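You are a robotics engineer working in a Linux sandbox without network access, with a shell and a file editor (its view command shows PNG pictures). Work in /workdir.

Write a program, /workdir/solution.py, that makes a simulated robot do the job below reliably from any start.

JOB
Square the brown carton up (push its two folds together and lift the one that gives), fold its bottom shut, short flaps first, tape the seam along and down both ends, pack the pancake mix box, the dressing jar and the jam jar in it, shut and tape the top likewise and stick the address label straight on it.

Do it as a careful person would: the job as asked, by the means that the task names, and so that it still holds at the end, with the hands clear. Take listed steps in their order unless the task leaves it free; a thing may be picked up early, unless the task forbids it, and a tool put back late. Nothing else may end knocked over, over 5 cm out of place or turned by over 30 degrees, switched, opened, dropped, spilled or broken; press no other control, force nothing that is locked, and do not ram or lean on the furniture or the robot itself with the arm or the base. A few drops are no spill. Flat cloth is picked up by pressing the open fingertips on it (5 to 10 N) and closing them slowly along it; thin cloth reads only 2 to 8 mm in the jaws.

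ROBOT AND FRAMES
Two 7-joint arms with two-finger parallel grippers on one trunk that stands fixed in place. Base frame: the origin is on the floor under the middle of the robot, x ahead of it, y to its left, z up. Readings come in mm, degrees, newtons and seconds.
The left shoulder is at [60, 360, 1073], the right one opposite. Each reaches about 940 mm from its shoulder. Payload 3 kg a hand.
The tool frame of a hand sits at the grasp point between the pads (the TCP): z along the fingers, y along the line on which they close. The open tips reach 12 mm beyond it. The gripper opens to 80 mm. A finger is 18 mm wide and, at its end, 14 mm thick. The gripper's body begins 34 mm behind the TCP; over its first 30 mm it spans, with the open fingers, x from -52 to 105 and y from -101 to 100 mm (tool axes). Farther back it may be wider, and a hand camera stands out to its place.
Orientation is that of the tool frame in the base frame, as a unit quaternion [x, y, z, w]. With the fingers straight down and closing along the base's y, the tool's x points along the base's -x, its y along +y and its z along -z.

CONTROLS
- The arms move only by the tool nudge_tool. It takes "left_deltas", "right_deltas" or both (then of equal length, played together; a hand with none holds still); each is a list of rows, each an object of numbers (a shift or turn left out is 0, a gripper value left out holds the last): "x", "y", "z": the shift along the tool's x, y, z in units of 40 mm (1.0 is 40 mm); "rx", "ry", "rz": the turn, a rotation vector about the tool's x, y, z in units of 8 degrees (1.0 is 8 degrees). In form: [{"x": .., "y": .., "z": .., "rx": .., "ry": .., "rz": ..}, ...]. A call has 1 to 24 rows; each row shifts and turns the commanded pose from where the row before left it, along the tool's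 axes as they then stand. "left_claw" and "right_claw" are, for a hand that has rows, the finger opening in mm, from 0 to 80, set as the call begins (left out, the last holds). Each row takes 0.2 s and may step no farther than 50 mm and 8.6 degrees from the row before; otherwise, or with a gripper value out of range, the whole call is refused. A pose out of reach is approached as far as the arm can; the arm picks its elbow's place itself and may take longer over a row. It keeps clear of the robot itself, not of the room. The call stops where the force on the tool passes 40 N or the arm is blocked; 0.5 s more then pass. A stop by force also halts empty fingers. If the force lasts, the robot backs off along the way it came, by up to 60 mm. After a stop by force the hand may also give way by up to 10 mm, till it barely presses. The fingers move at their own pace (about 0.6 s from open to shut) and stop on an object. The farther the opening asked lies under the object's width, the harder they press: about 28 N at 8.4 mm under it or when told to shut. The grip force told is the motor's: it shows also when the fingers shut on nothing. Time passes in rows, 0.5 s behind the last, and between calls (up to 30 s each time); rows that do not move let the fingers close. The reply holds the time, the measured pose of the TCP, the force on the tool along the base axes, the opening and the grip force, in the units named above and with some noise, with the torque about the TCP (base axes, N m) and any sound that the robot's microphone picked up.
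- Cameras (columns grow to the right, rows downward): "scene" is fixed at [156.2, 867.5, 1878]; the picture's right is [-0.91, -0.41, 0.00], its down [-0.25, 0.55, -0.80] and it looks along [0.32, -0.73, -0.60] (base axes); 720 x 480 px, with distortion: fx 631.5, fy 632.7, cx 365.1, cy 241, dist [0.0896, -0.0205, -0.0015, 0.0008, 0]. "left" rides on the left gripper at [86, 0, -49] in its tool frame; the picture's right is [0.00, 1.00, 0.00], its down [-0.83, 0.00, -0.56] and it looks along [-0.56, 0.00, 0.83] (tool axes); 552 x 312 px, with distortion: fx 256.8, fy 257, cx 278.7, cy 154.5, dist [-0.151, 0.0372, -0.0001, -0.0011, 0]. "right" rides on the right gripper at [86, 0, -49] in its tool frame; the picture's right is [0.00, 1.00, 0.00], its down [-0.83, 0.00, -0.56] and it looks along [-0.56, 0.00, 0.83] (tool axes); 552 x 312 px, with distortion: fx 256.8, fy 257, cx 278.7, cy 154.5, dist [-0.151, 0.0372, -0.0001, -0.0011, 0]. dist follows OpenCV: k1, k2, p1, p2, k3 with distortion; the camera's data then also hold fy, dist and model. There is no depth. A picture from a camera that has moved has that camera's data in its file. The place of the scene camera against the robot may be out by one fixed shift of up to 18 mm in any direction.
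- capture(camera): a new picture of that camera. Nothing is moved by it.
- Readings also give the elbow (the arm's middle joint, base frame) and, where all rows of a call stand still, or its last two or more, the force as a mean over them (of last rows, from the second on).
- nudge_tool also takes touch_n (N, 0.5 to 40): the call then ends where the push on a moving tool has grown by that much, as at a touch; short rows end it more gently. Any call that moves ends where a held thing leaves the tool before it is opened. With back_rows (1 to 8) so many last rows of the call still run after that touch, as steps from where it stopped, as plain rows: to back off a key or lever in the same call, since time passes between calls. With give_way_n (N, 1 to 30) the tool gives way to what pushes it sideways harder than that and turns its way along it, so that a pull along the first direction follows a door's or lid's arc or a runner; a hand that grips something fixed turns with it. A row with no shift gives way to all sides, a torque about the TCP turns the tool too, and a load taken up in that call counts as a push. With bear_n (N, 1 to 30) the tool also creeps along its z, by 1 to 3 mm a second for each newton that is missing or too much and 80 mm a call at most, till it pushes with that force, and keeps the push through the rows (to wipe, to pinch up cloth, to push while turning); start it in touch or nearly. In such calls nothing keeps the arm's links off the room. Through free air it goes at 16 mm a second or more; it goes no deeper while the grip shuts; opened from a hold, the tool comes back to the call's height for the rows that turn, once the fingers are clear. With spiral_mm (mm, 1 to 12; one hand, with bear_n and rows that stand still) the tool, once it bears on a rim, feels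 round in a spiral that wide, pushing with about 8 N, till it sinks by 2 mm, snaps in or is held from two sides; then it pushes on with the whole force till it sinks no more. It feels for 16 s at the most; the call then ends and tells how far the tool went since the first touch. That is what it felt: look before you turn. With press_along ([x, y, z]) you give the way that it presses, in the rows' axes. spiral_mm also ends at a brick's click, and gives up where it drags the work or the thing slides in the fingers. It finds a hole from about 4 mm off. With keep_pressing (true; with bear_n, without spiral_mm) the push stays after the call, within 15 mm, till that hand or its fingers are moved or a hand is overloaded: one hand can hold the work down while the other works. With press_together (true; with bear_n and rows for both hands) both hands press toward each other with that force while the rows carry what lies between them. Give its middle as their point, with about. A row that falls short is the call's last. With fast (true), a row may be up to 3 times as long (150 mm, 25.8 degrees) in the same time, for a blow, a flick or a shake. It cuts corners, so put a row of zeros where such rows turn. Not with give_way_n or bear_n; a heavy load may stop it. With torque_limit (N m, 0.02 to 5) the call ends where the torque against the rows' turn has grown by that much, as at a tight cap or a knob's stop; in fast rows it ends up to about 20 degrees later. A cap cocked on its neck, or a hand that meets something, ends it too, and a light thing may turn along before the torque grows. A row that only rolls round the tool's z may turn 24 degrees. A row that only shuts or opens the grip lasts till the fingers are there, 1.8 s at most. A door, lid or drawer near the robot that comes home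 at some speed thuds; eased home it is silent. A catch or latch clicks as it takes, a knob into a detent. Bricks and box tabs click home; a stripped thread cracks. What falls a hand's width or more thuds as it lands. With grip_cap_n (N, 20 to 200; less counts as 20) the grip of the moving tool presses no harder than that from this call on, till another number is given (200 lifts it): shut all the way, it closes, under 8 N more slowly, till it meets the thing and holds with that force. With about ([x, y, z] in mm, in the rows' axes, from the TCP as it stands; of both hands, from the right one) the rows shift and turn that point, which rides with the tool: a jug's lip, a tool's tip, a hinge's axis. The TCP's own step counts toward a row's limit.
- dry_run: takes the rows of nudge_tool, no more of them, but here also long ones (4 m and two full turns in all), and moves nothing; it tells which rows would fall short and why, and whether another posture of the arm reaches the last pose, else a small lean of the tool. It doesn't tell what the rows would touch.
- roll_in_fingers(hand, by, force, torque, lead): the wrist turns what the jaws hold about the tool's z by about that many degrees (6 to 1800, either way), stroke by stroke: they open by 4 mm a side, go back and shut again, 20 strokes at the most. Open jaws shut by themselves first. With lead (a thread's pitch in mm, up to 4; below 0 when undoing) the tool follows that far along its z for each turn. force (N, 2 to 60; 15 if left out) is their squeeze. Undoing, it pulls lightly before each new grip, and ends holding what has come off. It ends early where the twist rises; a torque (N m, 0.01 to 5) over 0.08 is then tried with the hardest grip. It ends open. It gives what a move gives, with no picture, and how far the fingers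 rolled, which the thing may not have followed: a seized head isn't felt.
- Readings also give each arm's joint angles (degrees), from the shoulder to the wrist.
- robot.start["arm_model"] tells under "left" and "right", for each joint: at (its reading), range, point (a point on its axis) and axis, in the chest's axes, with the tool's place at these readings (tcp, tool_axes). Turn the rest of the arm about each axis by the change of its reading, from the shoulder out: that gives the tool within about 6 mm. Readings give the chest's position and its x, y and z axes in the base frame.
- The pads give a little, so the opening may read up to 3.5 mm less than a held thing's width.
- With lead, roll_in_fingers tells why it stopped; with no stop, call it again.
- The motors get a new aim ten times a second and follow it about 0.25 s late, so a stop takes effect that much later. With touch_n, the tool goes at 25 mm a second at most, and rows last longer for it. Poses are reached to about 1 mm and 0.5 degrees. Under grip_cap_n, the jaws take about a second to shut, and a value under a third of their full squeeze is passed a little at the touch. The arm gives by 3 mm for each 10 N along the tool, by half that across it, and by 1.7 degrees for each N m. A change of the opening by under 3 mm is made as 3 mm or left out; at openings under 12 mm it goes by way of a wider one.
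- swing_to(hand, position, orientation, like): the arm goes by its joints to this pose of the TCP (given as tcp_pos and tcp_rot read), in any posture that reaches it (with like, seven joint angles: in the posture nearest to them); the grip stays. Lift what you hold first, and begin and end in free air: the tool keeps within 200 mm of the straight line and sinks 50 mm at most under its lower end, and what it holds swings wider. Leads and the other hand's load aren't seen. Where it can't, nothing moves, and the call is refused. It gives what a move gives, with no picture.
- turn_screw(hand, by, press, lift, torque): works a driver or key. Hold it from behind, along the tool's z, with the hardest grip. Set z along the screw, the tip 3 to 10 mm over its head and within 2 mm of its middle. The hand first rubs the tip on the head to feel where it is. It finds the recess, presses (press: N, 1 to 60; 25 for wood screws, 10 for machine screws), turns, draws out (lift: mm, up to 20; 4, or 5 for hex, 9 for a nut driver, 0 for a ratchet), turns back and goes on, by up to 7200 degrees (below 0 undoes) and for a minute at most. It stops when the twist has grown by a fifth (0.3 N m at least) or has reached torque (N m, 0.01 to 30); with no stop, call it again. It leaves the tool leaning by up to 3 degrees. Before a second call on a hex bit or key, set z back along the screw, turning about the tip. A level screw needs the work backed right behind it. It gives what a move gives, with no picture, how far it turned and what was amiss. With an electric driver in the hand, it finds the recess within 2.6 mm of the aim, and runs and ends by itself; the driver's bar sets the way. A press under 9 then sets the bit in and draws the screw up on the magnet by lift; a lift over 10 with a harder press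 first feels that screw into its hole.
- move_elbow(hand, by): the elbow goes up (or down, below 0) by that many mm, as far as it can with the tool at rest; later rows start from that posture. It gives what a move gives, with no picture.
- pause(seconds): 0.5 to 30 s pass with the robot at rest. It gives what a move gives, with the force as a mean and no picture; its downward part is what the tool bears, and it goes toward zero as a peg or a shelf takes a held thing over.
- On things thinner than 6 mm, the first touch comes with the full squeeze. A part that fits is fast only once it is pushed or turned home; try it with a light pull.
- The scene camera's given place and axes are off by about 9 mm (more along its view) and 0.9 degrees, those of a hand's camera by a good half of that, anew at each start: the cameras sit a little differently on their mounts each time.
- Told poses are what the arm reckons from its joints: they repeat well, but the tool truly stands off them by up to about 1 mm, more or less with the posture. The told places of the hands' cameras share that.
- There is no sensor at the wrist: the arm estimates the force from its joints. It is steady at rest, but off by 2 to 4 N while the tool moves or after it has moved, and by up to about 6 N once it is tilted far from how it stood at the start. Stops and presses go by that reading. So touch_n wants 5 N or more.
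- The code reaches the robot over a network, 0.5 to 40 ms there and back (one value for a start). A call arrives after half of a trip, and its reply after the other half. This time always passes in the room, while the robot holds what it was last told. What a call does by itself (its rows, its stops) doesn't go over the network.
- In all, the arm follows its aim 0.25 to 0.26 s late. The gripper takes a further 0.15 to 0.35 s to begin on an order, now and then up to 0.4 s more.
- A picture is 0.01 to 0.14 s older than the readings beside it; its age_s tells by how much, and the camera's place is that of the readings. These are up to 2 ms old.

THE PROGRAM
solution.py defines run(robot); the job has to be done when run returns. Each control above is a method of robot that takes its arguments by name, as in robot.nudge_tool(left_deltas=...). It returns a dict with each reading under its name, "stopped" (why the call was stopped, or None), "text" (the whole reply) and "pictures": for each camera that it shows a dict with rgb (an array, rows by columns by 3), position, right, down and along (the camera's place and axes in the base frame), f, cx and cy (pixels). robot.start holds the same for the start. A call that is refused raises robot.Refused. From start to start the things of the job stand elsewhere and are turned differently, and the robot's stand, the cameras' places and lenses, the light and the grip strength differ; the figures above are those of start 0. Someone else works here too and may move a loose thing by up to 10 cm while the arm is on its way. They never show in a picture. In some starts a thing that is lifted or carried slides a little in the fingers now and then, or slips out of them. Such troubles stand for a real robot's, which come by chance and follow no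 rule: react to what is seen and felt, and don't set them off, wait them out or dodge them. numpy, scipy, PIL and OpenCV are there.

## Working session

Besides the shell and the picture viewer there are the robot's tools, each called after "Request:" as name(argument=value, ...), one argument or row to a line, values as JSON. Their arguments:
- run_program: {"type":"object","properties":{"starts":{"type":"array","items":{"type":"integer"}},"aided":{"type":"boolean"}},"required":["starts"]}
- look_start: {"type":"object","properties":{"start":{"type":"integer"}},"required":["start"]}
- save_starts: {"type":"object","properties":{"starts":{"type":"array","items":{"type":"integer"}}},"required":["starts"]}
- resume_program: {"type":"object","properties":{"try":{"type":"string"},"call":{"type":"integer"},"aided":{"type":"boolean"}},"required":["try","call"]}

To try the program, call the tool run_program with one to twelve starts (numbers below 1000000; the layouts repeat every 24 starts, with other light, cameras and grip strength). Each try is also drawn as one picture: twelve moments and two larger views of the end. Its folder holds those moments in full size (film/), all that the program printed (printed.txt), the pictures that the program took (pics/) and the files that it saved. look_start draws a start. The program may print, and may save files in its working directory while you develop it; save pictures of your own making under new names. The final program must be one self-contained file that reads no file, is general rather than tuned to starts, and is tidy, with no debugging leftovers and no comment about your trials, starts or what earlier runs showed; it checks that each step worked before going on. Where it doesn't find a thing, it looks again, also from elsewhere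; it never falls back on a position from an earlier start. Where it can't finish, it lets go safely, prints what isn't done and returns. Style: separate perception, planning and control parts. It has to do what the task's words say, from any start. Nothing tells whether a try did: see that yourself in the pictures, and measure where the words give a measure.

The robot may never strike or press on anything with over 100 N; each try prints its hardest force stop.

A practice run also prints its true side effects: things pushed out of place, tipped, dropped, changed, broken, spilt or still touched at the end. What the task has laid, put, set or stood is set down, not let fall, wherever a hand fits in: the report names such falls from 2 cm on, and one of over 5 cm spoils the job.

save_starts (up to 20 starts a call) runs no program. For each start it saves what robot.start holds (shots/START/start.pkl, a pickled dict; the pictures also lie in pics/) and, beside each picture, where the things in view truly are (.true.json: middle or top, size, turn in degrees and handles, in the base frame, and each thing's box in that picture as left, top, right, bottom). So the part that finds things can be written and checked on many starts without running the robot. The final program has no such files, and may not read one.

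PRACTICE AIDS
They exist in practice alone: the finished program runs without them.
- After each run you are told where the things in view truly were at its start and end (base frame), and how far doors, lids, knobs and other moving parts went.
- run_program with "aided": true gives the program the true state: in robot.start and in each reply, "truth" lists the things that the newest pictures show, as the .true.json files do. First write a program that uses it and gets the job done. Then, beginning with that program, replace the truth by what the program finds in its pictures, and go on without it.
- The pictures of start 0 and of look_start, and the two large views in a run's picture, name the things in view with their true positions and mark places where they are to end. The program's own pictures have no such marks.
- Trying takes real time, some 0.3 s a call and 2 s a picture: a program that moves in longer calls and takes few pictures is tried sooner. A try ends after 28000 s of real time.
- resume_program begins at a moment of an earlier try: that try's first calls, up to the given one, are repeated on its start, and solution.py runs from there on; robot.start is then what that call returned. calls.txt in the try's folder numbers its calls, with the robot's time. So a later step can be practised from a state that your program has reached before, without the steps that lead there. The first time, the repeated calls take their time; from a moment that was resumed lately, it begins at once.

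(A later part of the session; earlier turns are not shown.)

Request:
resume_program(
  try="046_start11",
  call=393,
  aided=true,
)

```text
start 11: the program ran to its end; ended at 610 s after 62 calls; force stops 0; side effects: pancake mix was dropped, not set down; pancake mix box was let fall 6 cm into its place; picture: runs/055_start11/film.png
truly, at the start (base frame, mm): brown carton middle [707.0, -255.0, 742.0], turned -90.0 degrees; pancake mix box middle [578.0, 11.0, 761.0], turned 94.0 degrees; brown carton inside top [662.0, -255.0, 818.0], turned -90.0 degrees; dressing jar middle [779.0, -50.0, 772.0], turned 37.0 degrees; jam jar middle [723.0, 80.0, 772.0], turned -146.0 degrees; address label middle [687.0, -615.0, 815.0], turned -90.0 degrees; brown carton back bottom flap middle [618.0, -405.0, 751.0], turned to 0.0 degrees (shut 90.0, open 0.0); brown carton right bottom flap middle [622.0, -435.0, 744.0], turned to -0.0 degrees (shut 90.0, open 0.0); brown carton front bottom flap middle [618.0, -255.0, 742.0], turned to 0.0 degrees (shut 90.0, open 0.0); brown carton left bottom flap middle [622.0, -225.0, 748.0], turned to 0.0 degrees (shut 90.0, open 0.0); brown carton back wall middle [707.0, -405.0, 751.0], turned to 178.0 degrees (shut 90.0, open 0.0); brown carton right wall middle [707.0, -435.0, 744.0], turned to 2.0 degrees (shut 90.0, open 0.0); brown carton left wall middle [707.0, -225.0, 748.0], turned to 2.0 degrees (shut 90.0, open 0.0)
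truly, at the end (base frame, mm): brown carton middle [659.0, -328.0, 792.0], turned 171.0 degrees; pancake mix box middle [577.0, 11.0, 761.0], turned 94.0 degrees; dressing jar middle [779.0, -50.0, 772.0], turned 37.0 degrees; jam jar middle [723.0, 80.0, 772.0], turned -146.0 degrees; address label middle [687.0, -615.0, 815.0], turned -90.0 degrees; brown carton back top flap middle [687.0, -141.0, 858.0], turned to -67.5 degrees (shut 90.0, open 0.0); brown carton back wall middle [682.0, -176.0, 792.0], turned to 90.2 degrees (shut 90.0, open 0.0); brown carton right top flap middle [564.0, -236.0, 877.0], turned to -1.3 degrees (shut 90.0, open 0.0); brown carton right wall middle [565.0, -236.0, 792.0], turned to 89.8 degrees (shut 90.0, open 0.0); brown carton back bottom flap middle [676.0, -214.0, 742.0], turned to 90.0 degrees (shut 90.0, open 0.0); brown carton right bottom flap middle [603.0, -242.0, 745.0], turned to 89.7 degrees (shut 90.0, open 0.0); brown carton left top flap middle [777.0, -268.0, 877.0], turned to -0.8 degrees (shut 90.0, open 0.0); brown carton left bottom flap middle [738.0, -262.0, 745.0], turned to 89.7 degrees (shut 90.0, open 0.0); brown carton left wall middle [776.0, -268.0, 792.0], turned to 89.8 degrees (shut 90.0, open 0.0); brown carton front top flap middle [654.0, -363.0, 858.0], turned to -67.3 degrees (shut 90.0, open 0.0); leaflet middle [971.0, -120.0, 885.0], turned -90.0 degrees
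truly, parts that move: brown carton back bottom flap turns from 90 (shut) to 0 (open) degrees: 0 at the start, 0 to 90 on the way, 90 at the end; brown carton right bottom flap turns from 90 (shut) to 0 (open) degrees: -0 at the start, -0 to 89.7 on the way, 89.7 at the end; brown carton front bottom flap turns from 90 (shut) to 0 (open) degrees: 0 at the start, 0 to 90.1 on the way, 90 at the end; brown carton left bottom flap turns from 90 (shut) to 0 (open) degrees: 0 at the start, 0 to 89.7 on the way, 89.7 at the end; brown carton back wall turns from 90 (shut) to 0 (open) degrees: 178 at the start, 90.2 to 178 on the way, 90.2 at the end; brown carton right wall turns from 90 (shut) to 0 (open) degrees: 2 at the start, 2 to 89.8 on the way, 89.8 at the end; brown carton left wall turns from 90 (shut) to 0 (open) degrees: 2 at the start, 2 to 89.8 on the way, 89.8 at the end; brown carton front top flap turns from 90 (shut) to 0 (open) degrees: 0.6 at the start, -98.2 to 0.6 on the way, -67.3 at the end
== inspect 511
  t519 carton [ 669.5 -249.   792.2] yaw -9.7 [0.6 0.  1.2 1.3] 90
== open_out 519
  t554 carton [ 668.5 -248.6  792.2] yaw -9.7 [-67.7   0.  -67.9   1.3] 90
  t574 carton [ 673.5 -252.   792.2] yaw -8.0 [-67.4  -0.8 -67.6   1.1] 90
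  t594 carton [ 670.5 -252.   792.2] yaw -8.6 [-67.3  -0.8 -67.5  -1.3] 90
== pack 594
  t596 carton [ 670.5 -252.   792.2] yaw -8.6 [-67.3  -0.8 -67.5  -1.3] 90
  see pancake mix box [578.  11.] 94 
  see pancake mix box [578.  11.] 94 
FAIL Trouble('stopped in row 5 (right hand): the held thing left the tool; the commanded pose is now the measured one') [('pack', 1242), ('carry', 1223), ('go', 1057), ('move', 1053)]
 t610 L [ 399.8  231.  1098.9] F[-0.8 -0.2 -2.5] w50.6 R [577.7  11.7 897.1] F[ 0.7 -2.4  1.4] w41.8
[[ 31.4 -34.9  -9.4 147.4  -5.8  67.1  25.7]] [[  0.9  38.6  43.  100.1 -38.6  62.1 -33.4]]
```

```bash
cd /workdir && wc -l src/*.py dev/*.py && ls
```

```text
   188 src/10_geometry.py
    98 src/15_things.py
   219 src/30_arms.py
   293 src/40_plans.py
   196 src/45_choices.py
   138 src/50_body.py
   359 src/60_job.py
   186 dev/base.py
    92 dev/box.py
    20 dev/cam.py
   111 dev/fake.py
    95 dev/harness.py
    48 dev/kin.py
  2043 total
__pycache__
dev
pics
runs
shots
solution.py
src
start0
tmp
```

```bash
cd /workdir && cat src/10_geometry.py src/15_things.py
```

```text
"""Square up a flat carton, tape its bottom, pack three goods, tape its top and label it.

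Parts: geometry, perception, planning, control.  Units: mm, degrees, newtons; base frame.
"""
import itertools
import math

import cv2
import numpy as np

# =============================================================================================
# Geometry
# =============================================================================================

X, Y, Z = np.eye(3)
HANDS = ('left', 'right')
OTHER = {'left': 'right', 'right': 'left'}


class Trouble(Exception):
    """A step did not work out."""


def vec(*values):
    return np.array(values, float)


def unit(v):
    return np.asarray(v, float) / np.linalg.norm(v)


def level(v):
    return vec(v[0], v[1], 0)


def sin(degrees):
    return math.sin(math.radians(degrees))


def cos(degrees):
    return math.cos(math.radians(degrees))


def wrap(degrees, period=360):
    return (degrees + period / 2) % period - period / 2


def heading(degrees):
    return vec(cos(degrees), sin(degrees), 0)


def bearing(v):
    return math.degrees(math.atan2(v[1], v[0]))


def from_rotvec(radians):
    return cv2.Rodrigues(np.asarray(radians, float))[0]


def to_rotvec(R):
    return cv2.Rodrigues(np.ascontiguousarray(R))[0].ravel()


def turn(axis, degrees):
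    return from_rotvec(unit(axis) * math.radians(degrees))


def axes(z, x):
    """The rotation with this z axis whose x axis is nearest to x."""
    z = unit(z)
    x = unit(x - z * (z @ x))
    return np.column_stack([x, np.cross(z, x), z])


def leaning(camera_side, degrees):
    """Fingers down, the camera toward camera_side and raised by leaning the hand away from it."""
    side = unit(level(camera_side))
    return axes(side * sin(degrees) - Z * cos(degrees), side * cos(degrees) + Z * sin(degrees))


DOWN = leaning(-X, 0)


class Pose:
    """A place and an orientation."""

    def __init__(self, p, R=np.eye(3)):
        self.p, self.R = np.asarray(p, float), R

    @staticmethod
    def upright(p, yaw):
        return Pose(p, turn(Z, yaw))

    @staticmethod
    def touching(point, R, tip):
        """The pose with orientation R whose own point tip lies at point."""
        return Pose(point - R @ tip, R)

    x = property(lambda self: self.R[:, 0])
    y = property(lambda self: self.R[:, 1])
    z = property(lambda self: self.R[:, 2])
    yaw = property(lambda self: bearing(self.x))

    def __matmul__(self, other):
        return Pose(self.p + self.R @ other.p, self.R @ other.R)

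    def inverse(self):
        return Pose(-self.R.T @ self.p, self.R.T)

    def at(self, x, y, z):
        return self.p + self.R @ (x, y, z)

    def outer(self, points):
        return np.asarray(points) @ self.R.T + self.p

    def inner(self, points):
        return (np.asarray(points) - self.p) @ self.R

    def moved(self, shift):
        return Pose(self.p + shift, self.R)

    def raised(self, by):
        return self.moved(Z * by)

    def at_height(self, z):
        return self.raised(z - self.p[2])

    def backed(self, by):
        return self.moved(-self.z * by)

    def angle_to(self, other):
        return math.degrees(np.linalg.norm(to_rotvec(self.R.T @ other.R)))

    def distance_to(self, other):
        return float(np.linalg.norm(self.p - other.p))

    def toward(self, other, share):
        return Pose(self.p + (other.p - self.p) * share, self.R @ from_rotvec(to_rotvec(self.R.T @ other.R) * share))


def subdivide(paths, step, swivel):
    """Fills in equally long lists of poses, in step with each other; their first poses are left out."""
    filled = [[] for _ in paths]
    for k in range(1, len(paths[0])):
        count = max(max(1, math.ceil(path[k - 1].distance_to(path[k]) / step - 1e-3),
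                        math.ceil(path[k - 1].angle_to(path[k]) / swivel - 1e-3)) for path in paths)
        for path, out in zip(paths, filled):
            out += [path[k - 1].toward(path[k], i / count) for i in range(1, count + 1)]
    return filled


class Solid:
    """A block: the pose of its middle and its size.  Fingers and loads may come close to a support."""

    def __init__(self, pose, size, support=False):
        self.pose, self.half, self.support = pose, np.asarray(size, float) / 2, support

    def placed(self, pose):
        return Solid(pose @ self.pose, 2 * self.half, self.support)

    def corners(self):
        return self.pose.outer(np.array(list(itertools.product((-1, 1), repeat=3))) * self.half)

    def distance(self, points):
        out = np.abs(self.pose.inner(points)) - self.half
        return np.linalg.norm(np.maximum(out, 0), axis=-1) + np.minimum(out.max(axis=-1), 0)

    def surface(self, spacing=25):
        """Points all over the block's faces."""
        ticks = [np.linspace(-h, h, 1 + math.ceil(2 * h / spacing)) for h in self.half]
        grid = np.stack(np.meshgrid(*ticks), -1).reshape(-1, 3)
        return self.pose.outer(grid[(np.abs(grid) >= self.half - 1e-6).any(axis=1)])


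def block(x, y, z, support=False):
    """The solid between these limits along each axis."""
    limits = np.array([x, y, z], float)
    return Solid(Pose(limits.mean(axis=1)), np.abs(limits[:, 1] - limits[:, 0]), support)


def clearance(points, solids, radii=0):
    """The least distance from balls to solids, along the last axis of the balls."""
    least = np.full(np.shape(points)[:-2], 999.0)
    for solid in solids:
        least = np.minimum(least, (solid.distance(points) - radii).min(axis=-1))
    return least


# ---------------------------------------------------------------------------------------------
# The shapes of the things
# ---------------------------------------------------------------------------------------------

CARD, LENGTH, WIDTH, FLAP = 3.5, 210, 150, 75.5
LONG_HINGE, SHORT_HINGE = 50.5, 47.0            # from the middle of the walls
RIGHT, FAR, LEFT, NEAR = range(4)               # the walls; left and right are the long ones
ON_FLAPS, ON_BOTTOM = LONG_HINGE + FLAP, LONG_HINGE + CARD / 2      # height of the middle over the table
SHUT = (90, 90, 90, 90)


class Carton:
    """The carton: x along its long walls, y across them, z toward the flaps that are worked on."""

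    def __init__(self, pose, upper=(0, 0, 0, 0), lower=(0, 0, 0, 0), skew=90):
        self.pose, self.upper, self.lower, self.skew = pose, tuple(upper), tuple(lower), skew

    def changed(self, **values):
        return Carton(**{**vars(self), **values})

    def with_flap(self, wall, angle):
        return self.changed(upper=[angle if k == wall else old for k, old in enumerate(self.upper)])

    @staticmethod
    def lying(floor, skew):
        """The carton on the long wall whose middle is floor, with its z toward -x of floor."""
        return Carton(floor @ Pose((0, 0, WIDTH / 2 + CARD), np.column_stack([-Y, Z, -X])), skew=skew)

    def floor(self):
        """The frame on the table under a lying carton."""
        return self.pose @ Carton.lying(Pose((0, 0, 0)), 90).pose.inverse()

    def lid(self):
        """The frame in the middle of the upper face of the shut carton."""
        return self.pose @ Pose((0, 0, ON_BOTTOM))

    def wall(self, k):
        """The middle of a wall: y outward, z along the tube."""
        first, rise = vec(-LENGTH / 2, -WIDTH / 2, 0), heading(self.skew) * WIDTH
        ring = [first, first + LENGTH * X, first + LENGTH * X + rise, first + rise]
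        along = unit(ring[(k + 1) % 4] - ring[k])
        outward = np.cross(along, Z)
        middle = (ring[k] + ring[(k + 1) % 4]) / 2 + outward * CARD / 2
        return self.pose @ Pose(middle, np.column_stack([-along, outward, Z]))

    def flap(self, k, angle=None, end=1):
        """The middle of a flap's hinge: y along its outer face's normal, z toward its free edge."""
        angle = (self.upper if end > 0 else self.lower)[k] if angle is None else angle
        hinge = SHORT_HINGE if k % 2 else LONG_HINGE
        return self.wall(k) @ Pose((0, 0, end * hinge), turn(Y, 90 - 90 * end) @ turn(X, angle))

    def solids(self):
        plates = []
        for k in range(4):
            half, hinge = (WIDTH / 2, SHORT_HINGE) if k % 2 else (LENGTH / 2, LONG_HINGE)
            plates.append(block((-half, half), (-CARD / 2, CARD / 2), (-hinge, hinge)).placed(self.wall(k)))
            plates += [block((2 - half, half - 2), (-CARD / 2, CARD / 2), (0, FLAP)).placed(self.flap(k, end=end))
                       for end in (1, -1)]
        return plates


# The other things have their frame on the table under their middle.
PANCAKE, DRESSING, JAM, GUN, FEEDER, LEAFLET, TABLE, CARTON = (
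    'pancake mix box', 'dressing jar', 'jam jar', 'tape gun', 'label feeder', 'leaflet', 'table', 'carton')
GOODS = (PANCAKE, DRESSING, JAM)
PANCAKE_SIZE, JAR_RADIUS, JAR_HEIGHT = (105, 54, 42), 25, 65
GUN_HUB, GUN_ROLLER, GUN_GRIP = vec(37.5, 12.5, 53), vec(141.5, -49, 27), vec(-42, -17, 29)
ROLLER_RADIUS = 12.5
FEEDER_HEIGHT, LABEL_LENGTH, LABEL_WIDTH = 75, 114, 76
LABEL_END = vec(-83, 0, FEEDER_HEIGHT)          # the middle of the label's free end, in the feeder's frame
TABLE_DEPTH, TABLE_WIDTH = 497, 947             # x of the table points from its near edge to the wall
JAR_SHAPE = [Solid(Pose((0, 0, JAR_HEIGHT / 2), turn(Z, angle)), (2 * JAR_RADIUS, 26, JAR_HEIGHT)) for angle in (0, 60, 120)]
SHAPES = {
    PANCAKE: [Solid(Pose((0, 0, PANCAKE_SIZE[2] / 2)), PANCAKE_SIZE)],
    DRESSING: JAR_SHAPE,
    JAM: JAR_SHAPE,
    GUN: [Solid(Pose(GUN_HUB * (1, 1, 0) + 28 * Z, turn(Z, angle)), (106, 54, 56)) for angle in (0, 60, 120)]
    + [block((-153, -20), (-29, -5), (12, 46)), block((70, 154), (-62, -18), (0, 54))],
    FEEDER: [block((-59, 59), (-60, 60), (0, FEEDER_HEIGHT)), block((-84, 0), (-38, 38), (FEEDER_HEIGHT - 3, FEEDER_HEIGHT + 3))],
    LEAFLET: [Solid(Pose((10, 0, 145), turn(Y, 22)), (14, 420, 316)), block((-68, 68), (-210, 210), (0, 25))],
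    TABLE: [block((-TABLE_DEPTH / 2, TABLE_DEPTH / 2), (-TABLE_WIDTH / 2, TABLE_WIDTH / 2), (-60, 0), support=True),
            block((TABLE_DEPTH / 2, 900), (-2000, 2000), (-740, 1500))],
}



class Room:
    """What is known to stand where."""

    def __init__(self):
        self.places = {}
        self.carton = None

    def solids(self, *but):
        found = [solid.placed(pose) for name, pose in self.places.items() if name not in but for solid in SHAPES[name]]
        return found + (self.carton.solids() if self.carton and CARTON not in but else [])
```

```bash
cd /workdir && cat src/30_arms.py src/50_body.py
```

```text
# =============================================================================================
# Planning: the arms
# =============================================================================================

TIP_CAMERA_SIDE, TIP_FAR_SIDE = vec(9, 0, 12), vec(-9, 0, 12)      # edges of the fingertips, tool frame
HAND_BALLS = np.array(                                             # x, y, z, radius in the tool frame
    [(0, y, -56, 24) for y in range(-80, 81, 20)]
    + [(0, -45, -85, 30), (0, 0, -85, 32), (0, 45, -85, 30), (-38, 0, -58, 19), (-38, 0, -72, 19),
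       (88, 0, -62, 25), (52, 0, -75, 15), (0, 0, -125, 46), (0, -55, -122, 32), (0, 55, -122, 32),
       (0, 0, -170, 48), (0, 0, -210, 54)], float)
STRAIGHT_ELBOW = 30            # the fourth joint's reading when the arm is stretched
ENOUGH_MARGIN = 22             # degrees from the joints' limits beyond which nothing is gained
ENOUGH_ROOM = 25               # mm from obstacles beyond which nothing is gained
STRIDE = 35, 9                 # mm and degrees between the poses at which a path is checked
NO_LOAD = np.zeros((0, 4))


def finger_balls(opening):
    return np.array([(0, side * (opening / 2 + out), z, radius) for side in (-1, 1)
                     for out, z, radius in ((7, 3, 9), (9, -10, 11), (13, -24, 13))], float)


class Arm:
    """The kinematics of one arm, worked out for many postures at once."""

    def __init__(self, model, chest):
        self.zero = np.array(model['at'], float)
        self.limits = np.array(model['range'], float)
        self.limits[3, 0] = STRAIGHT_ELBOW
        self.points = chest.outer(model['point'])
        self.axes = np.array([unit(chest.R @ axis) for axis in model['axis']])
        self.tool = chest @ Pose(model['tcp'], np.array(model['tool_axes'], float).T)
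        self.cross = np.array([np.cross(np.eye(3), axis) for axis in self.axes])
        self.shoulder = self.points[0]

    def chain(self, q):
        """The tool's places and orientations, and the joints' points and axes."""
        angles = np.radians(q - self.zero)[:, :, None, None]
        spins = np.eye(3) + np.sin(angles) * self.cross + (1 - np.cos(angles)) * (self.cross @ self.cross)
        R, t = np.broadcast_to(np.eye(3), (len(q), 3, 3)), np.zeros((len(q), 3))
        points, directions = np.empty((len(q), 7, 3)), np.empty((len(q), 7, 3))
        for i in range(7):
            points[:, i], directions[:, i] = R @ self.points[i] + t, R @ self.axes[i]
            R = R @ spins[:, i]
            t = points[:, i] - R @ self.points[i]
        return R @ self.tool.p + t, R @ self.tool.R, points, directions

    def nearer(self, q, pose):
        """The least joint motion toward a pose, and how far off the tool was (mm)."""
        p, R, points, directions = self.chain(q)
        Q = pose.R @ R.transpose(0, 2, 1)
        spin = np.stack([Q[:, 2, 1] - Q[:, 1, 2], Q[:, 0, 2] - Q[:, 2, 0], Q[:, 1, 0] - Q[:, 0, 1]], 1) / 2
        size = np.linalg.norm(spin, axis=1) + 1e-12
        spin *= (np.arctan2(size, (np.trace(Q, axis1=1, axis2=2) - 1) / 2) / size)[:, None]
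        error = np.hstack([(pose.p - p) / 300, spin])
        J = np.concatenate([np.cross(directions, p[:, None] - points) / 300, directions], 2)
        step = np.degrees(J @ np.linalg.solve(J.transpose(0, 2, 1) @ J + 4e-4 * np.eye(6), error[:, :, None]))[:, :, 0]
        step *= np.minimum(1, 25 / (np.abs(step).max(axis=1, keepdims=True) + 1e-9))
        return q + step, 300 * np.linalg.norm(error, axis=1)

    def postures(self, pose, count=90):
        """Different postures that reach a pose."""
        q = np.random.RandomState(0).uniform(self.limits[:, 0] * 0.85, self.limits[:, 1] * 0.85, (count, 7))
        q[:, 1], q[:, 3] = np.abs(q[:, 1]) * 0.8, 100
        for _ in range(32):
            q, off = self.nearer(q, pose)
            q = np.clip(q, self.limits[:, 0] + 4, self.limits[:, 1] - 4)
        kept = []
        for posture in q[off < 1]:
            if all(np.abs(posture - other).max() > 8 for other in kept):
                kept.append(posture)
        return np.array(kept).reshape(-1, 7)

    def follow(self, q, path):
        """The postures along a path (steps, postures, joints) and each one's least margin to the limits."""
        trail, lost = [q], np.zeros(len(q), bool)
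        for pose in subdivide([path], *STRIDE)[0]:
            for _ in range(3):
                q, off = self.nearer(q, pose)
            lost |= (off > 3) | (np.abs(q - trail[-1]).max(axis=1) > 35)
            trail.append(q)
            if lost.all():
                break
        trail = np.array(trail)
        return trail, np.where(lost, -99, self.margin(trail).min(axis=0))

    def margin(self, q):
        return np.minimum(q - self.limits[:, 0], self.limits[:, 1] - q).min(axis=-1)

    def balls(self, q, extra=NO_LOAD):
        """The middles and radii of balls that cover forearm, wrist, hand and what rides on the tool."""
        p, R, points, directions = self.chain(q)
        riding = np.vstack([HAND_BALLS, extra])
        elbow, wrist, across = points[:, 3], points[:, 5], directions[:, 5]
        links = [(wrist, 58), (wrist + 70 * across, 52), (wrist + (elbow - wrist) * 0.25 + 60 * across, 48),
                 ((elbow + wrist) / 2, 62), (wrist + (elbow - wrist) * 0.75, 66), (elbow, 80)]
        middles = np.concatenate([np.stack([middle for middle, _ in links], 1),
                                  p[:, None] + riding[:, :3] @ R.transpose(0, 2, 1)], 1)
        return middles, np.concatenate([[radius for _, radius in links], riding[:, 3]])

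    def sweep(self, q, path):
        """The arm's balls at each pose of a path that it follows from one posture."""
        trail = self.follow(q, path)[0][:, 0]
        return self.balls(trail[np.minimum(np.arange(len(path)), len(trail) - 1)])

    def room(self, trail, solids, extra=NO_LOAD, other=None):
        """For each posture's trail, the least distance to the solids and to the other arm's balls (still or in step)."""
        middles, radii = self.balls(trail.reshape(-1, 7), extra)
        own = len(radii) - len(extra)
        least = np.minimum(clearance(middles, [solid for solid in solids if not solid.support], radii),
                           clearance(middles[:, :own], [solid for solid in solids if solid.support], radii[:own]))
        least, middles = least.reshape(trail.shape[:2]), middles.reshape(*trail.shape[:2], -1, 3)
        for k, radius in enumerate(other[1] if other else ()):
            apart = np.linalg.norm(middles - other[0][:, None, None, k], axis=-1) - radii - radius
            least = np.minimum(least, apart.min(axis=-1))
        return least.min(axis=0)

    def rate(self, q, path, solids, extra=NO_LOAD, other=None):
        """How well each posture follows a path; at 0 it meets a limit or an obstacle."""
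        if not len(q):
            return np.zeros(0)
        trail, margin = self.follow(q, path)
        score = np.minimum(margin, ENOUGH_MARGIN)
        able = margin > 0
        if able.any():
            room = self.room(trail[:, able], solids, extra, other)
            score[able] = np.minimum(score[able], 3 + room) + np.minimum(room, ENOUGH_ROOM) / 10 + score[able] / 10
        return score

    def best_rating(self, path, solids=(), extra=NO_LOAD):
        return self.rate(self.postures(path[0]), path, solids, extra).max(initial=-99)


def tilt_and_twist(R):
    """An orientation as a tilt from straight down (rotation vector) and a twist about the fingers."""
    axis = np.cross(-Z, R[:, 2])
    size = np.linalg.norm(axis)
    tilt = axis / size * math.atan2(size, -R[2, 2]) if size > 1e-9 else np.zeros(3)
    return tilt, bearing((DOWN.T @ from_rotvec(-tilt) @ R)[:, 0])


def crossings(start, end):
    """Ways from one pose to another that keep the fingers as low as they can, twisting either way round."""
    (tilt0, twist0), (tilt1, twist1) = tilt_and_twist(start.R), tilt_and_twist(end.R)
    short = wrap(twist1 - twist0)
    for twist in (short, short - math.copysign(360, short)):
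        if abs(twist) < 320:
            count = max(3, math.ceil(abs(twist) / 30))
            yield [Pose(start.p + (end.p - start.p) * share,
                        from_rotvec(tilt0 + (tilt1 - tilt0) * share) @ DOWN @ turn(Z, twist0 + twist * share))
                   for share in np.linspace(0, 1, count + 1)]


class Routes:
    """Finds ways through free air for one arm, from where it stands."""

    HEIGHTS = (0, 960, 1040, 1120, 1200)
    GOOD = 18

    def __init__(self, arm, q, start, solids, extra, other):
        self.arm, self.q, self.start = arm, q, start
        self.solids, self.extra, self.other = solids, extra, other

    def toward(self, goal, rate):
        """Yields (poses before a swing, the swing's posture or None, poses after), the best first.

        rate tells how good the postures are in which the arm may arrive."""
        found, tried = [], set()
        for height in self.HEIGHTS:
            lifted, hover = (pose.at_height(max(height, pose.p[2])) for pose in (self.start, goal))
            if (lifted.p[2], hover.p[2]) in tried:
                continue
            tried.add((lifted.p[2], hover.p[2]))
            for crossing in self.direct(lifted, hover):
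                way = crossing + [goal]
                rating, q = self.travel(self.q, [self.start] + way)
                if rating[0] > 0:
                    rating = min(rating[0], rate(q)[0])
                    if rating >= self.GOOD:
                        yield [], None, way
                    else:
                        found.append((rating, ([], None, way)))
            if 1000 < height < 1200:
                found += self.swings(lifted, hover, goal, rate)
        found.sort(key=lambda entry: -entry[0])
        yield from (route for rating, route in found[:8] if rating > 0)

    def direct(self, lifted, hover):
        """Straight crossings, then ones that bend toward the robot, to the arm's own side or away from the robot."""
        outward = unit(level((lifted.p + hover.p) / 2 - self.arm.shoulder))
        aside = np.cross(Z, outward) * np.sign(self.arm.shoulder[1])
        for bend in (0 * Z, -110 * outward, 160 * aside, 70 * outward, 160 * aside - 110 * outward):
            for crossing in crossings(lifted, hover):
                shares = np.linspace(0, 1, len(crossing))
                yield [pose.moved(bend * sin(180 * share)) for pose, share in zip(crossing, shares)]

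    def travel(self, q, way):
        """Rates a way through free air.  Where it starts or ends near something, it may stay that near."""
        trail, margin = self.arm.follow(q, way)
        if (margin <= 0).all():
            return margin, trail[-1]
        return np.minimum(np.minimum(margin + 8, 30), self.clearness(trail)), trail[-1]

    def clearness(self, trail):
        room, *ends = (self.arm.room(part, self.solids, self.extra, self.other) for part in (trail, trail[:1], trail[-1:]))
        return np.where(room >= np.maximum(np.minimum(*ends), -8) - 1, 30, room - 6)

    def swings(self, lifted, hover, goal, rate):
        rating, q = self.travel(self.q, [self.start, lifted])
        postures = self.arm.postures(hover)
        if rating[0] <= 0 or not len(postures):
            return []
        ratings, arrived = self.travel(postures, [hover, goal])
        ratings = np.minimum(ratings, rate(arrived))
        trail = q + (postures - q) * np.linspace(0, 1, 25)[:, None, None]
        ratings = np.minimum(ratings, self.clearness(trail) - 8) - np.abs(postures - q).max(axis=1) / 60
        return [(rating, ([lifted], posture, [hover, goal])) for rating, posture in zip(ratings, postures)]


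# =============================================================================================
# Control: moving the arms
# =============================================================================================

class Body:
    """The robot's readings and its plain moves."""

    def __init__(self, robot):
        self.robot = robot
        self.reading = dict(robot.start)
        self.aim = {hand: self.pose(hand) for hand in HANDS}
        self.sounds = []

    def note(self, reply):
        self.reading.update(reply)
        self.sounds += [word for word in ('rip', 'snap', 'thud') for line in reply['text'].split('\n')
                        if line.startswith('heard') for _ in range(line.count(word))]
        return reply

    def pose(self, hand):
        *axis, w = self.reading[hand + '_tcp_rot']
        size = np.linalg.norm(axis) + 1e-12
        return Pose(self.reading[hand + '_tcp_pos'], from_rotvec(np.array(axis) / size * 2 * math.atan2(size, w)))

    def force(self, hand):
        return np.array(self.reading[hand + '_contact_force'], float)

    def joints(self, hand):
        return np.array([self.reading[hand + '_joint angles']], float)

    def opening(self, hand):
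        return self.reading[hand + '_width']

    @staticmethod
    def rows(start, path):
        rows = []
        for before, after in zip([start] + path, path):
            change = before.inverse() @ after
            values = np.concatenate([change.p / 40, np.degrees(to_rotvec(change.R)) / 8])
            rows.append(dict(zip(('x', 'y', 'z', 'rx', 'ry', 'rz'), values.tolist())))
        return rows

    def move(self, paths, step=45, swivel=8, claws=None, slack=15, **options):
        """Takes the hands through equally long lists of poses.  Returns whether a touch ended the move."""
        hands = list(paths)
        filled = dict(zip(hands, subdivide([[self.aim[hand]] + list(paths[hand]) for hand in hands], step, swivel)))
        openings = {hand + '_claw': float(width) for hand, width in (claws or {}).items()}
        for first in range(0, len(filled[hands[0]]), 24):
            parts = {hand: filled[hand][first:first + 24] for hand in hands}
            deltas = {hand + '_deltas': self.rows(self.aim[hand], parts[hand]) for hand in hands}
            reply = self.note(self.robot.nudge_tool(**deltas, **openings, **options))
            short = [hand for hand in hands if self.pose(hand).distance_to(parts[hand][-1]) > slack
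                     or self.pose(hand).angle_to(parts[hand][-1]) > 8]
            for hand in hands:
                self.aim[hand] = self.pose(hand) if reply['stopped'] or hand in short else parts[hand][-1]
            if reply['stopped'] and 'touch_n' in options:
                return True
            if reply['stopped'] or short:
                raise Trouble(reply['stopped'] or 'the %s hand fell short' % short[0])
        return False

    def go(self, hand, *path, claw=None, **options):
        return self.move({hand: path}, claws=None if claw is None else {hand: claw}, **options)

    def grip(self, hand, width):
        self.note(self.robot.nudge_tool(**{hand + '_deltas': [{}], hand + '_claw': float(width)}))
        return self.opening(hand)

    def picture(self, hand):
        return self.note(self.robot.capture(camera=hand))['pictures'][hand]

    def rest(self, seconds=0.5):
        self.note(self.robot.pause(seconds=seconds))

    def swing(self, hand, pose, posture):
        spin = to_rotvec(pose.R)
        angle = np.linalg.norm(spin) + 1e-12
        quaternion = (spin / angle * math.sin(angle / 2)).tolist() + [math.cos(angle / 2)]
        reply = self.note(self.robot.swing_to(hand=hand, position=pose.p.tolist(), orientation=quaternion,
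                                              like=posture.tolist()))
        self.aim[hand] = self.pose(hand)
        if reply['stopped']:
            raise Trouble(reply['stopped'])

    def falls_short(self, hand, path):
        """Whether the robot itself expects this hand to fall short somewhere on a path."""
        rows = self.rows(self.aim[hand], list(path)[:24])
        try:
            return 'fall short' in self.robot.dry_run(**{hand + '_deltas': rows})['text']
        except self.robot.Refused:
            return False


class Mover:
    """Brings a hand through free air to where a path begins, in a posture that can follow the path."""

    def __init__(self, body, room):
        self.body, self.room = body, room
        chest = Pose(body.reading['chest position'], np.array(body.reading['chest axes'], float).T)
        self.arms = {hand: Arm(body.reading['arm_model'][hand], chest) for hand in HANDS}
        self.loads = {hand: NO_LOAD for hand in HANDS}

    def other_arm(self, hand):
        return self.arms[OTHER[hand]].balls(self.body.joints(OTHER[hand]), self.loads[OTHER[hand]])

    def reach(self, hand, path, handled=(), claw=None, step=45, beside=None):
        """Goes to path[0].  The rest of the path may touch the things in handled and has to pass the balls beside."""
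        body, arm = self.body, self.arms[hand]
        if claw is not None and abs(claw - body.opening(hand)) > 3:
            body.grip(hand, claw)
        extra, solids = np.vstack([self.loads[hand], finger_balls(body.opening(hand))]), self.room.solids(*handled)
        routes = Routes(arm, body.joints(hand), body.aim[hand], self.room.solids(), extra, self.other_arm(hand))
        for before, posture, after in routes.toward(path[0], lambda q: arm.rate(q, path, solids, extra, beside)):
            if posture is None and body.falls_short(hand, after):
                continue
            if posture is not None:
                body.go(hand, *before, step=step)
                try:
                    body.swing(hand, after[0], posture)
                except body.robot.Refused:
                    continue
            body.go(hand, *after, step=step)
            return
        raise Trouble('the %s hand finds no way there' % hand)

    def reach_both(self, paths, handled, claws):
        """Brings both hands to where their paths begin, in postures that leave room for each other."""
        paths = {hand: paths[hand][:1] + filled for hand, filled in zip(paths, subdivide(list(paths.values()), *STRIDE))}
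        left, right = self.arms['left'], self.arms['right']
        postures = left.postures(paths['left'][0])
        ratings = left.rate(postures, paths['left'], self.room.solids(*handled))
        if ratings.max(initial=0) <= 0:
            raise Trouble('the left hand cannot reach there')
        likely = postures[[np.argmax(ratings - np.abs(postures - self.body.joints('left')).max(axis=1) / 20)]]
        self.reach('right', paths['right'], handled, claws['right'], beside=left.sweep(likely, paths['left']))
        self.reach('left', paths['left'], handled, claws['left'], beside=right.sweep(self.body.joints('right'), paths['right']))
```

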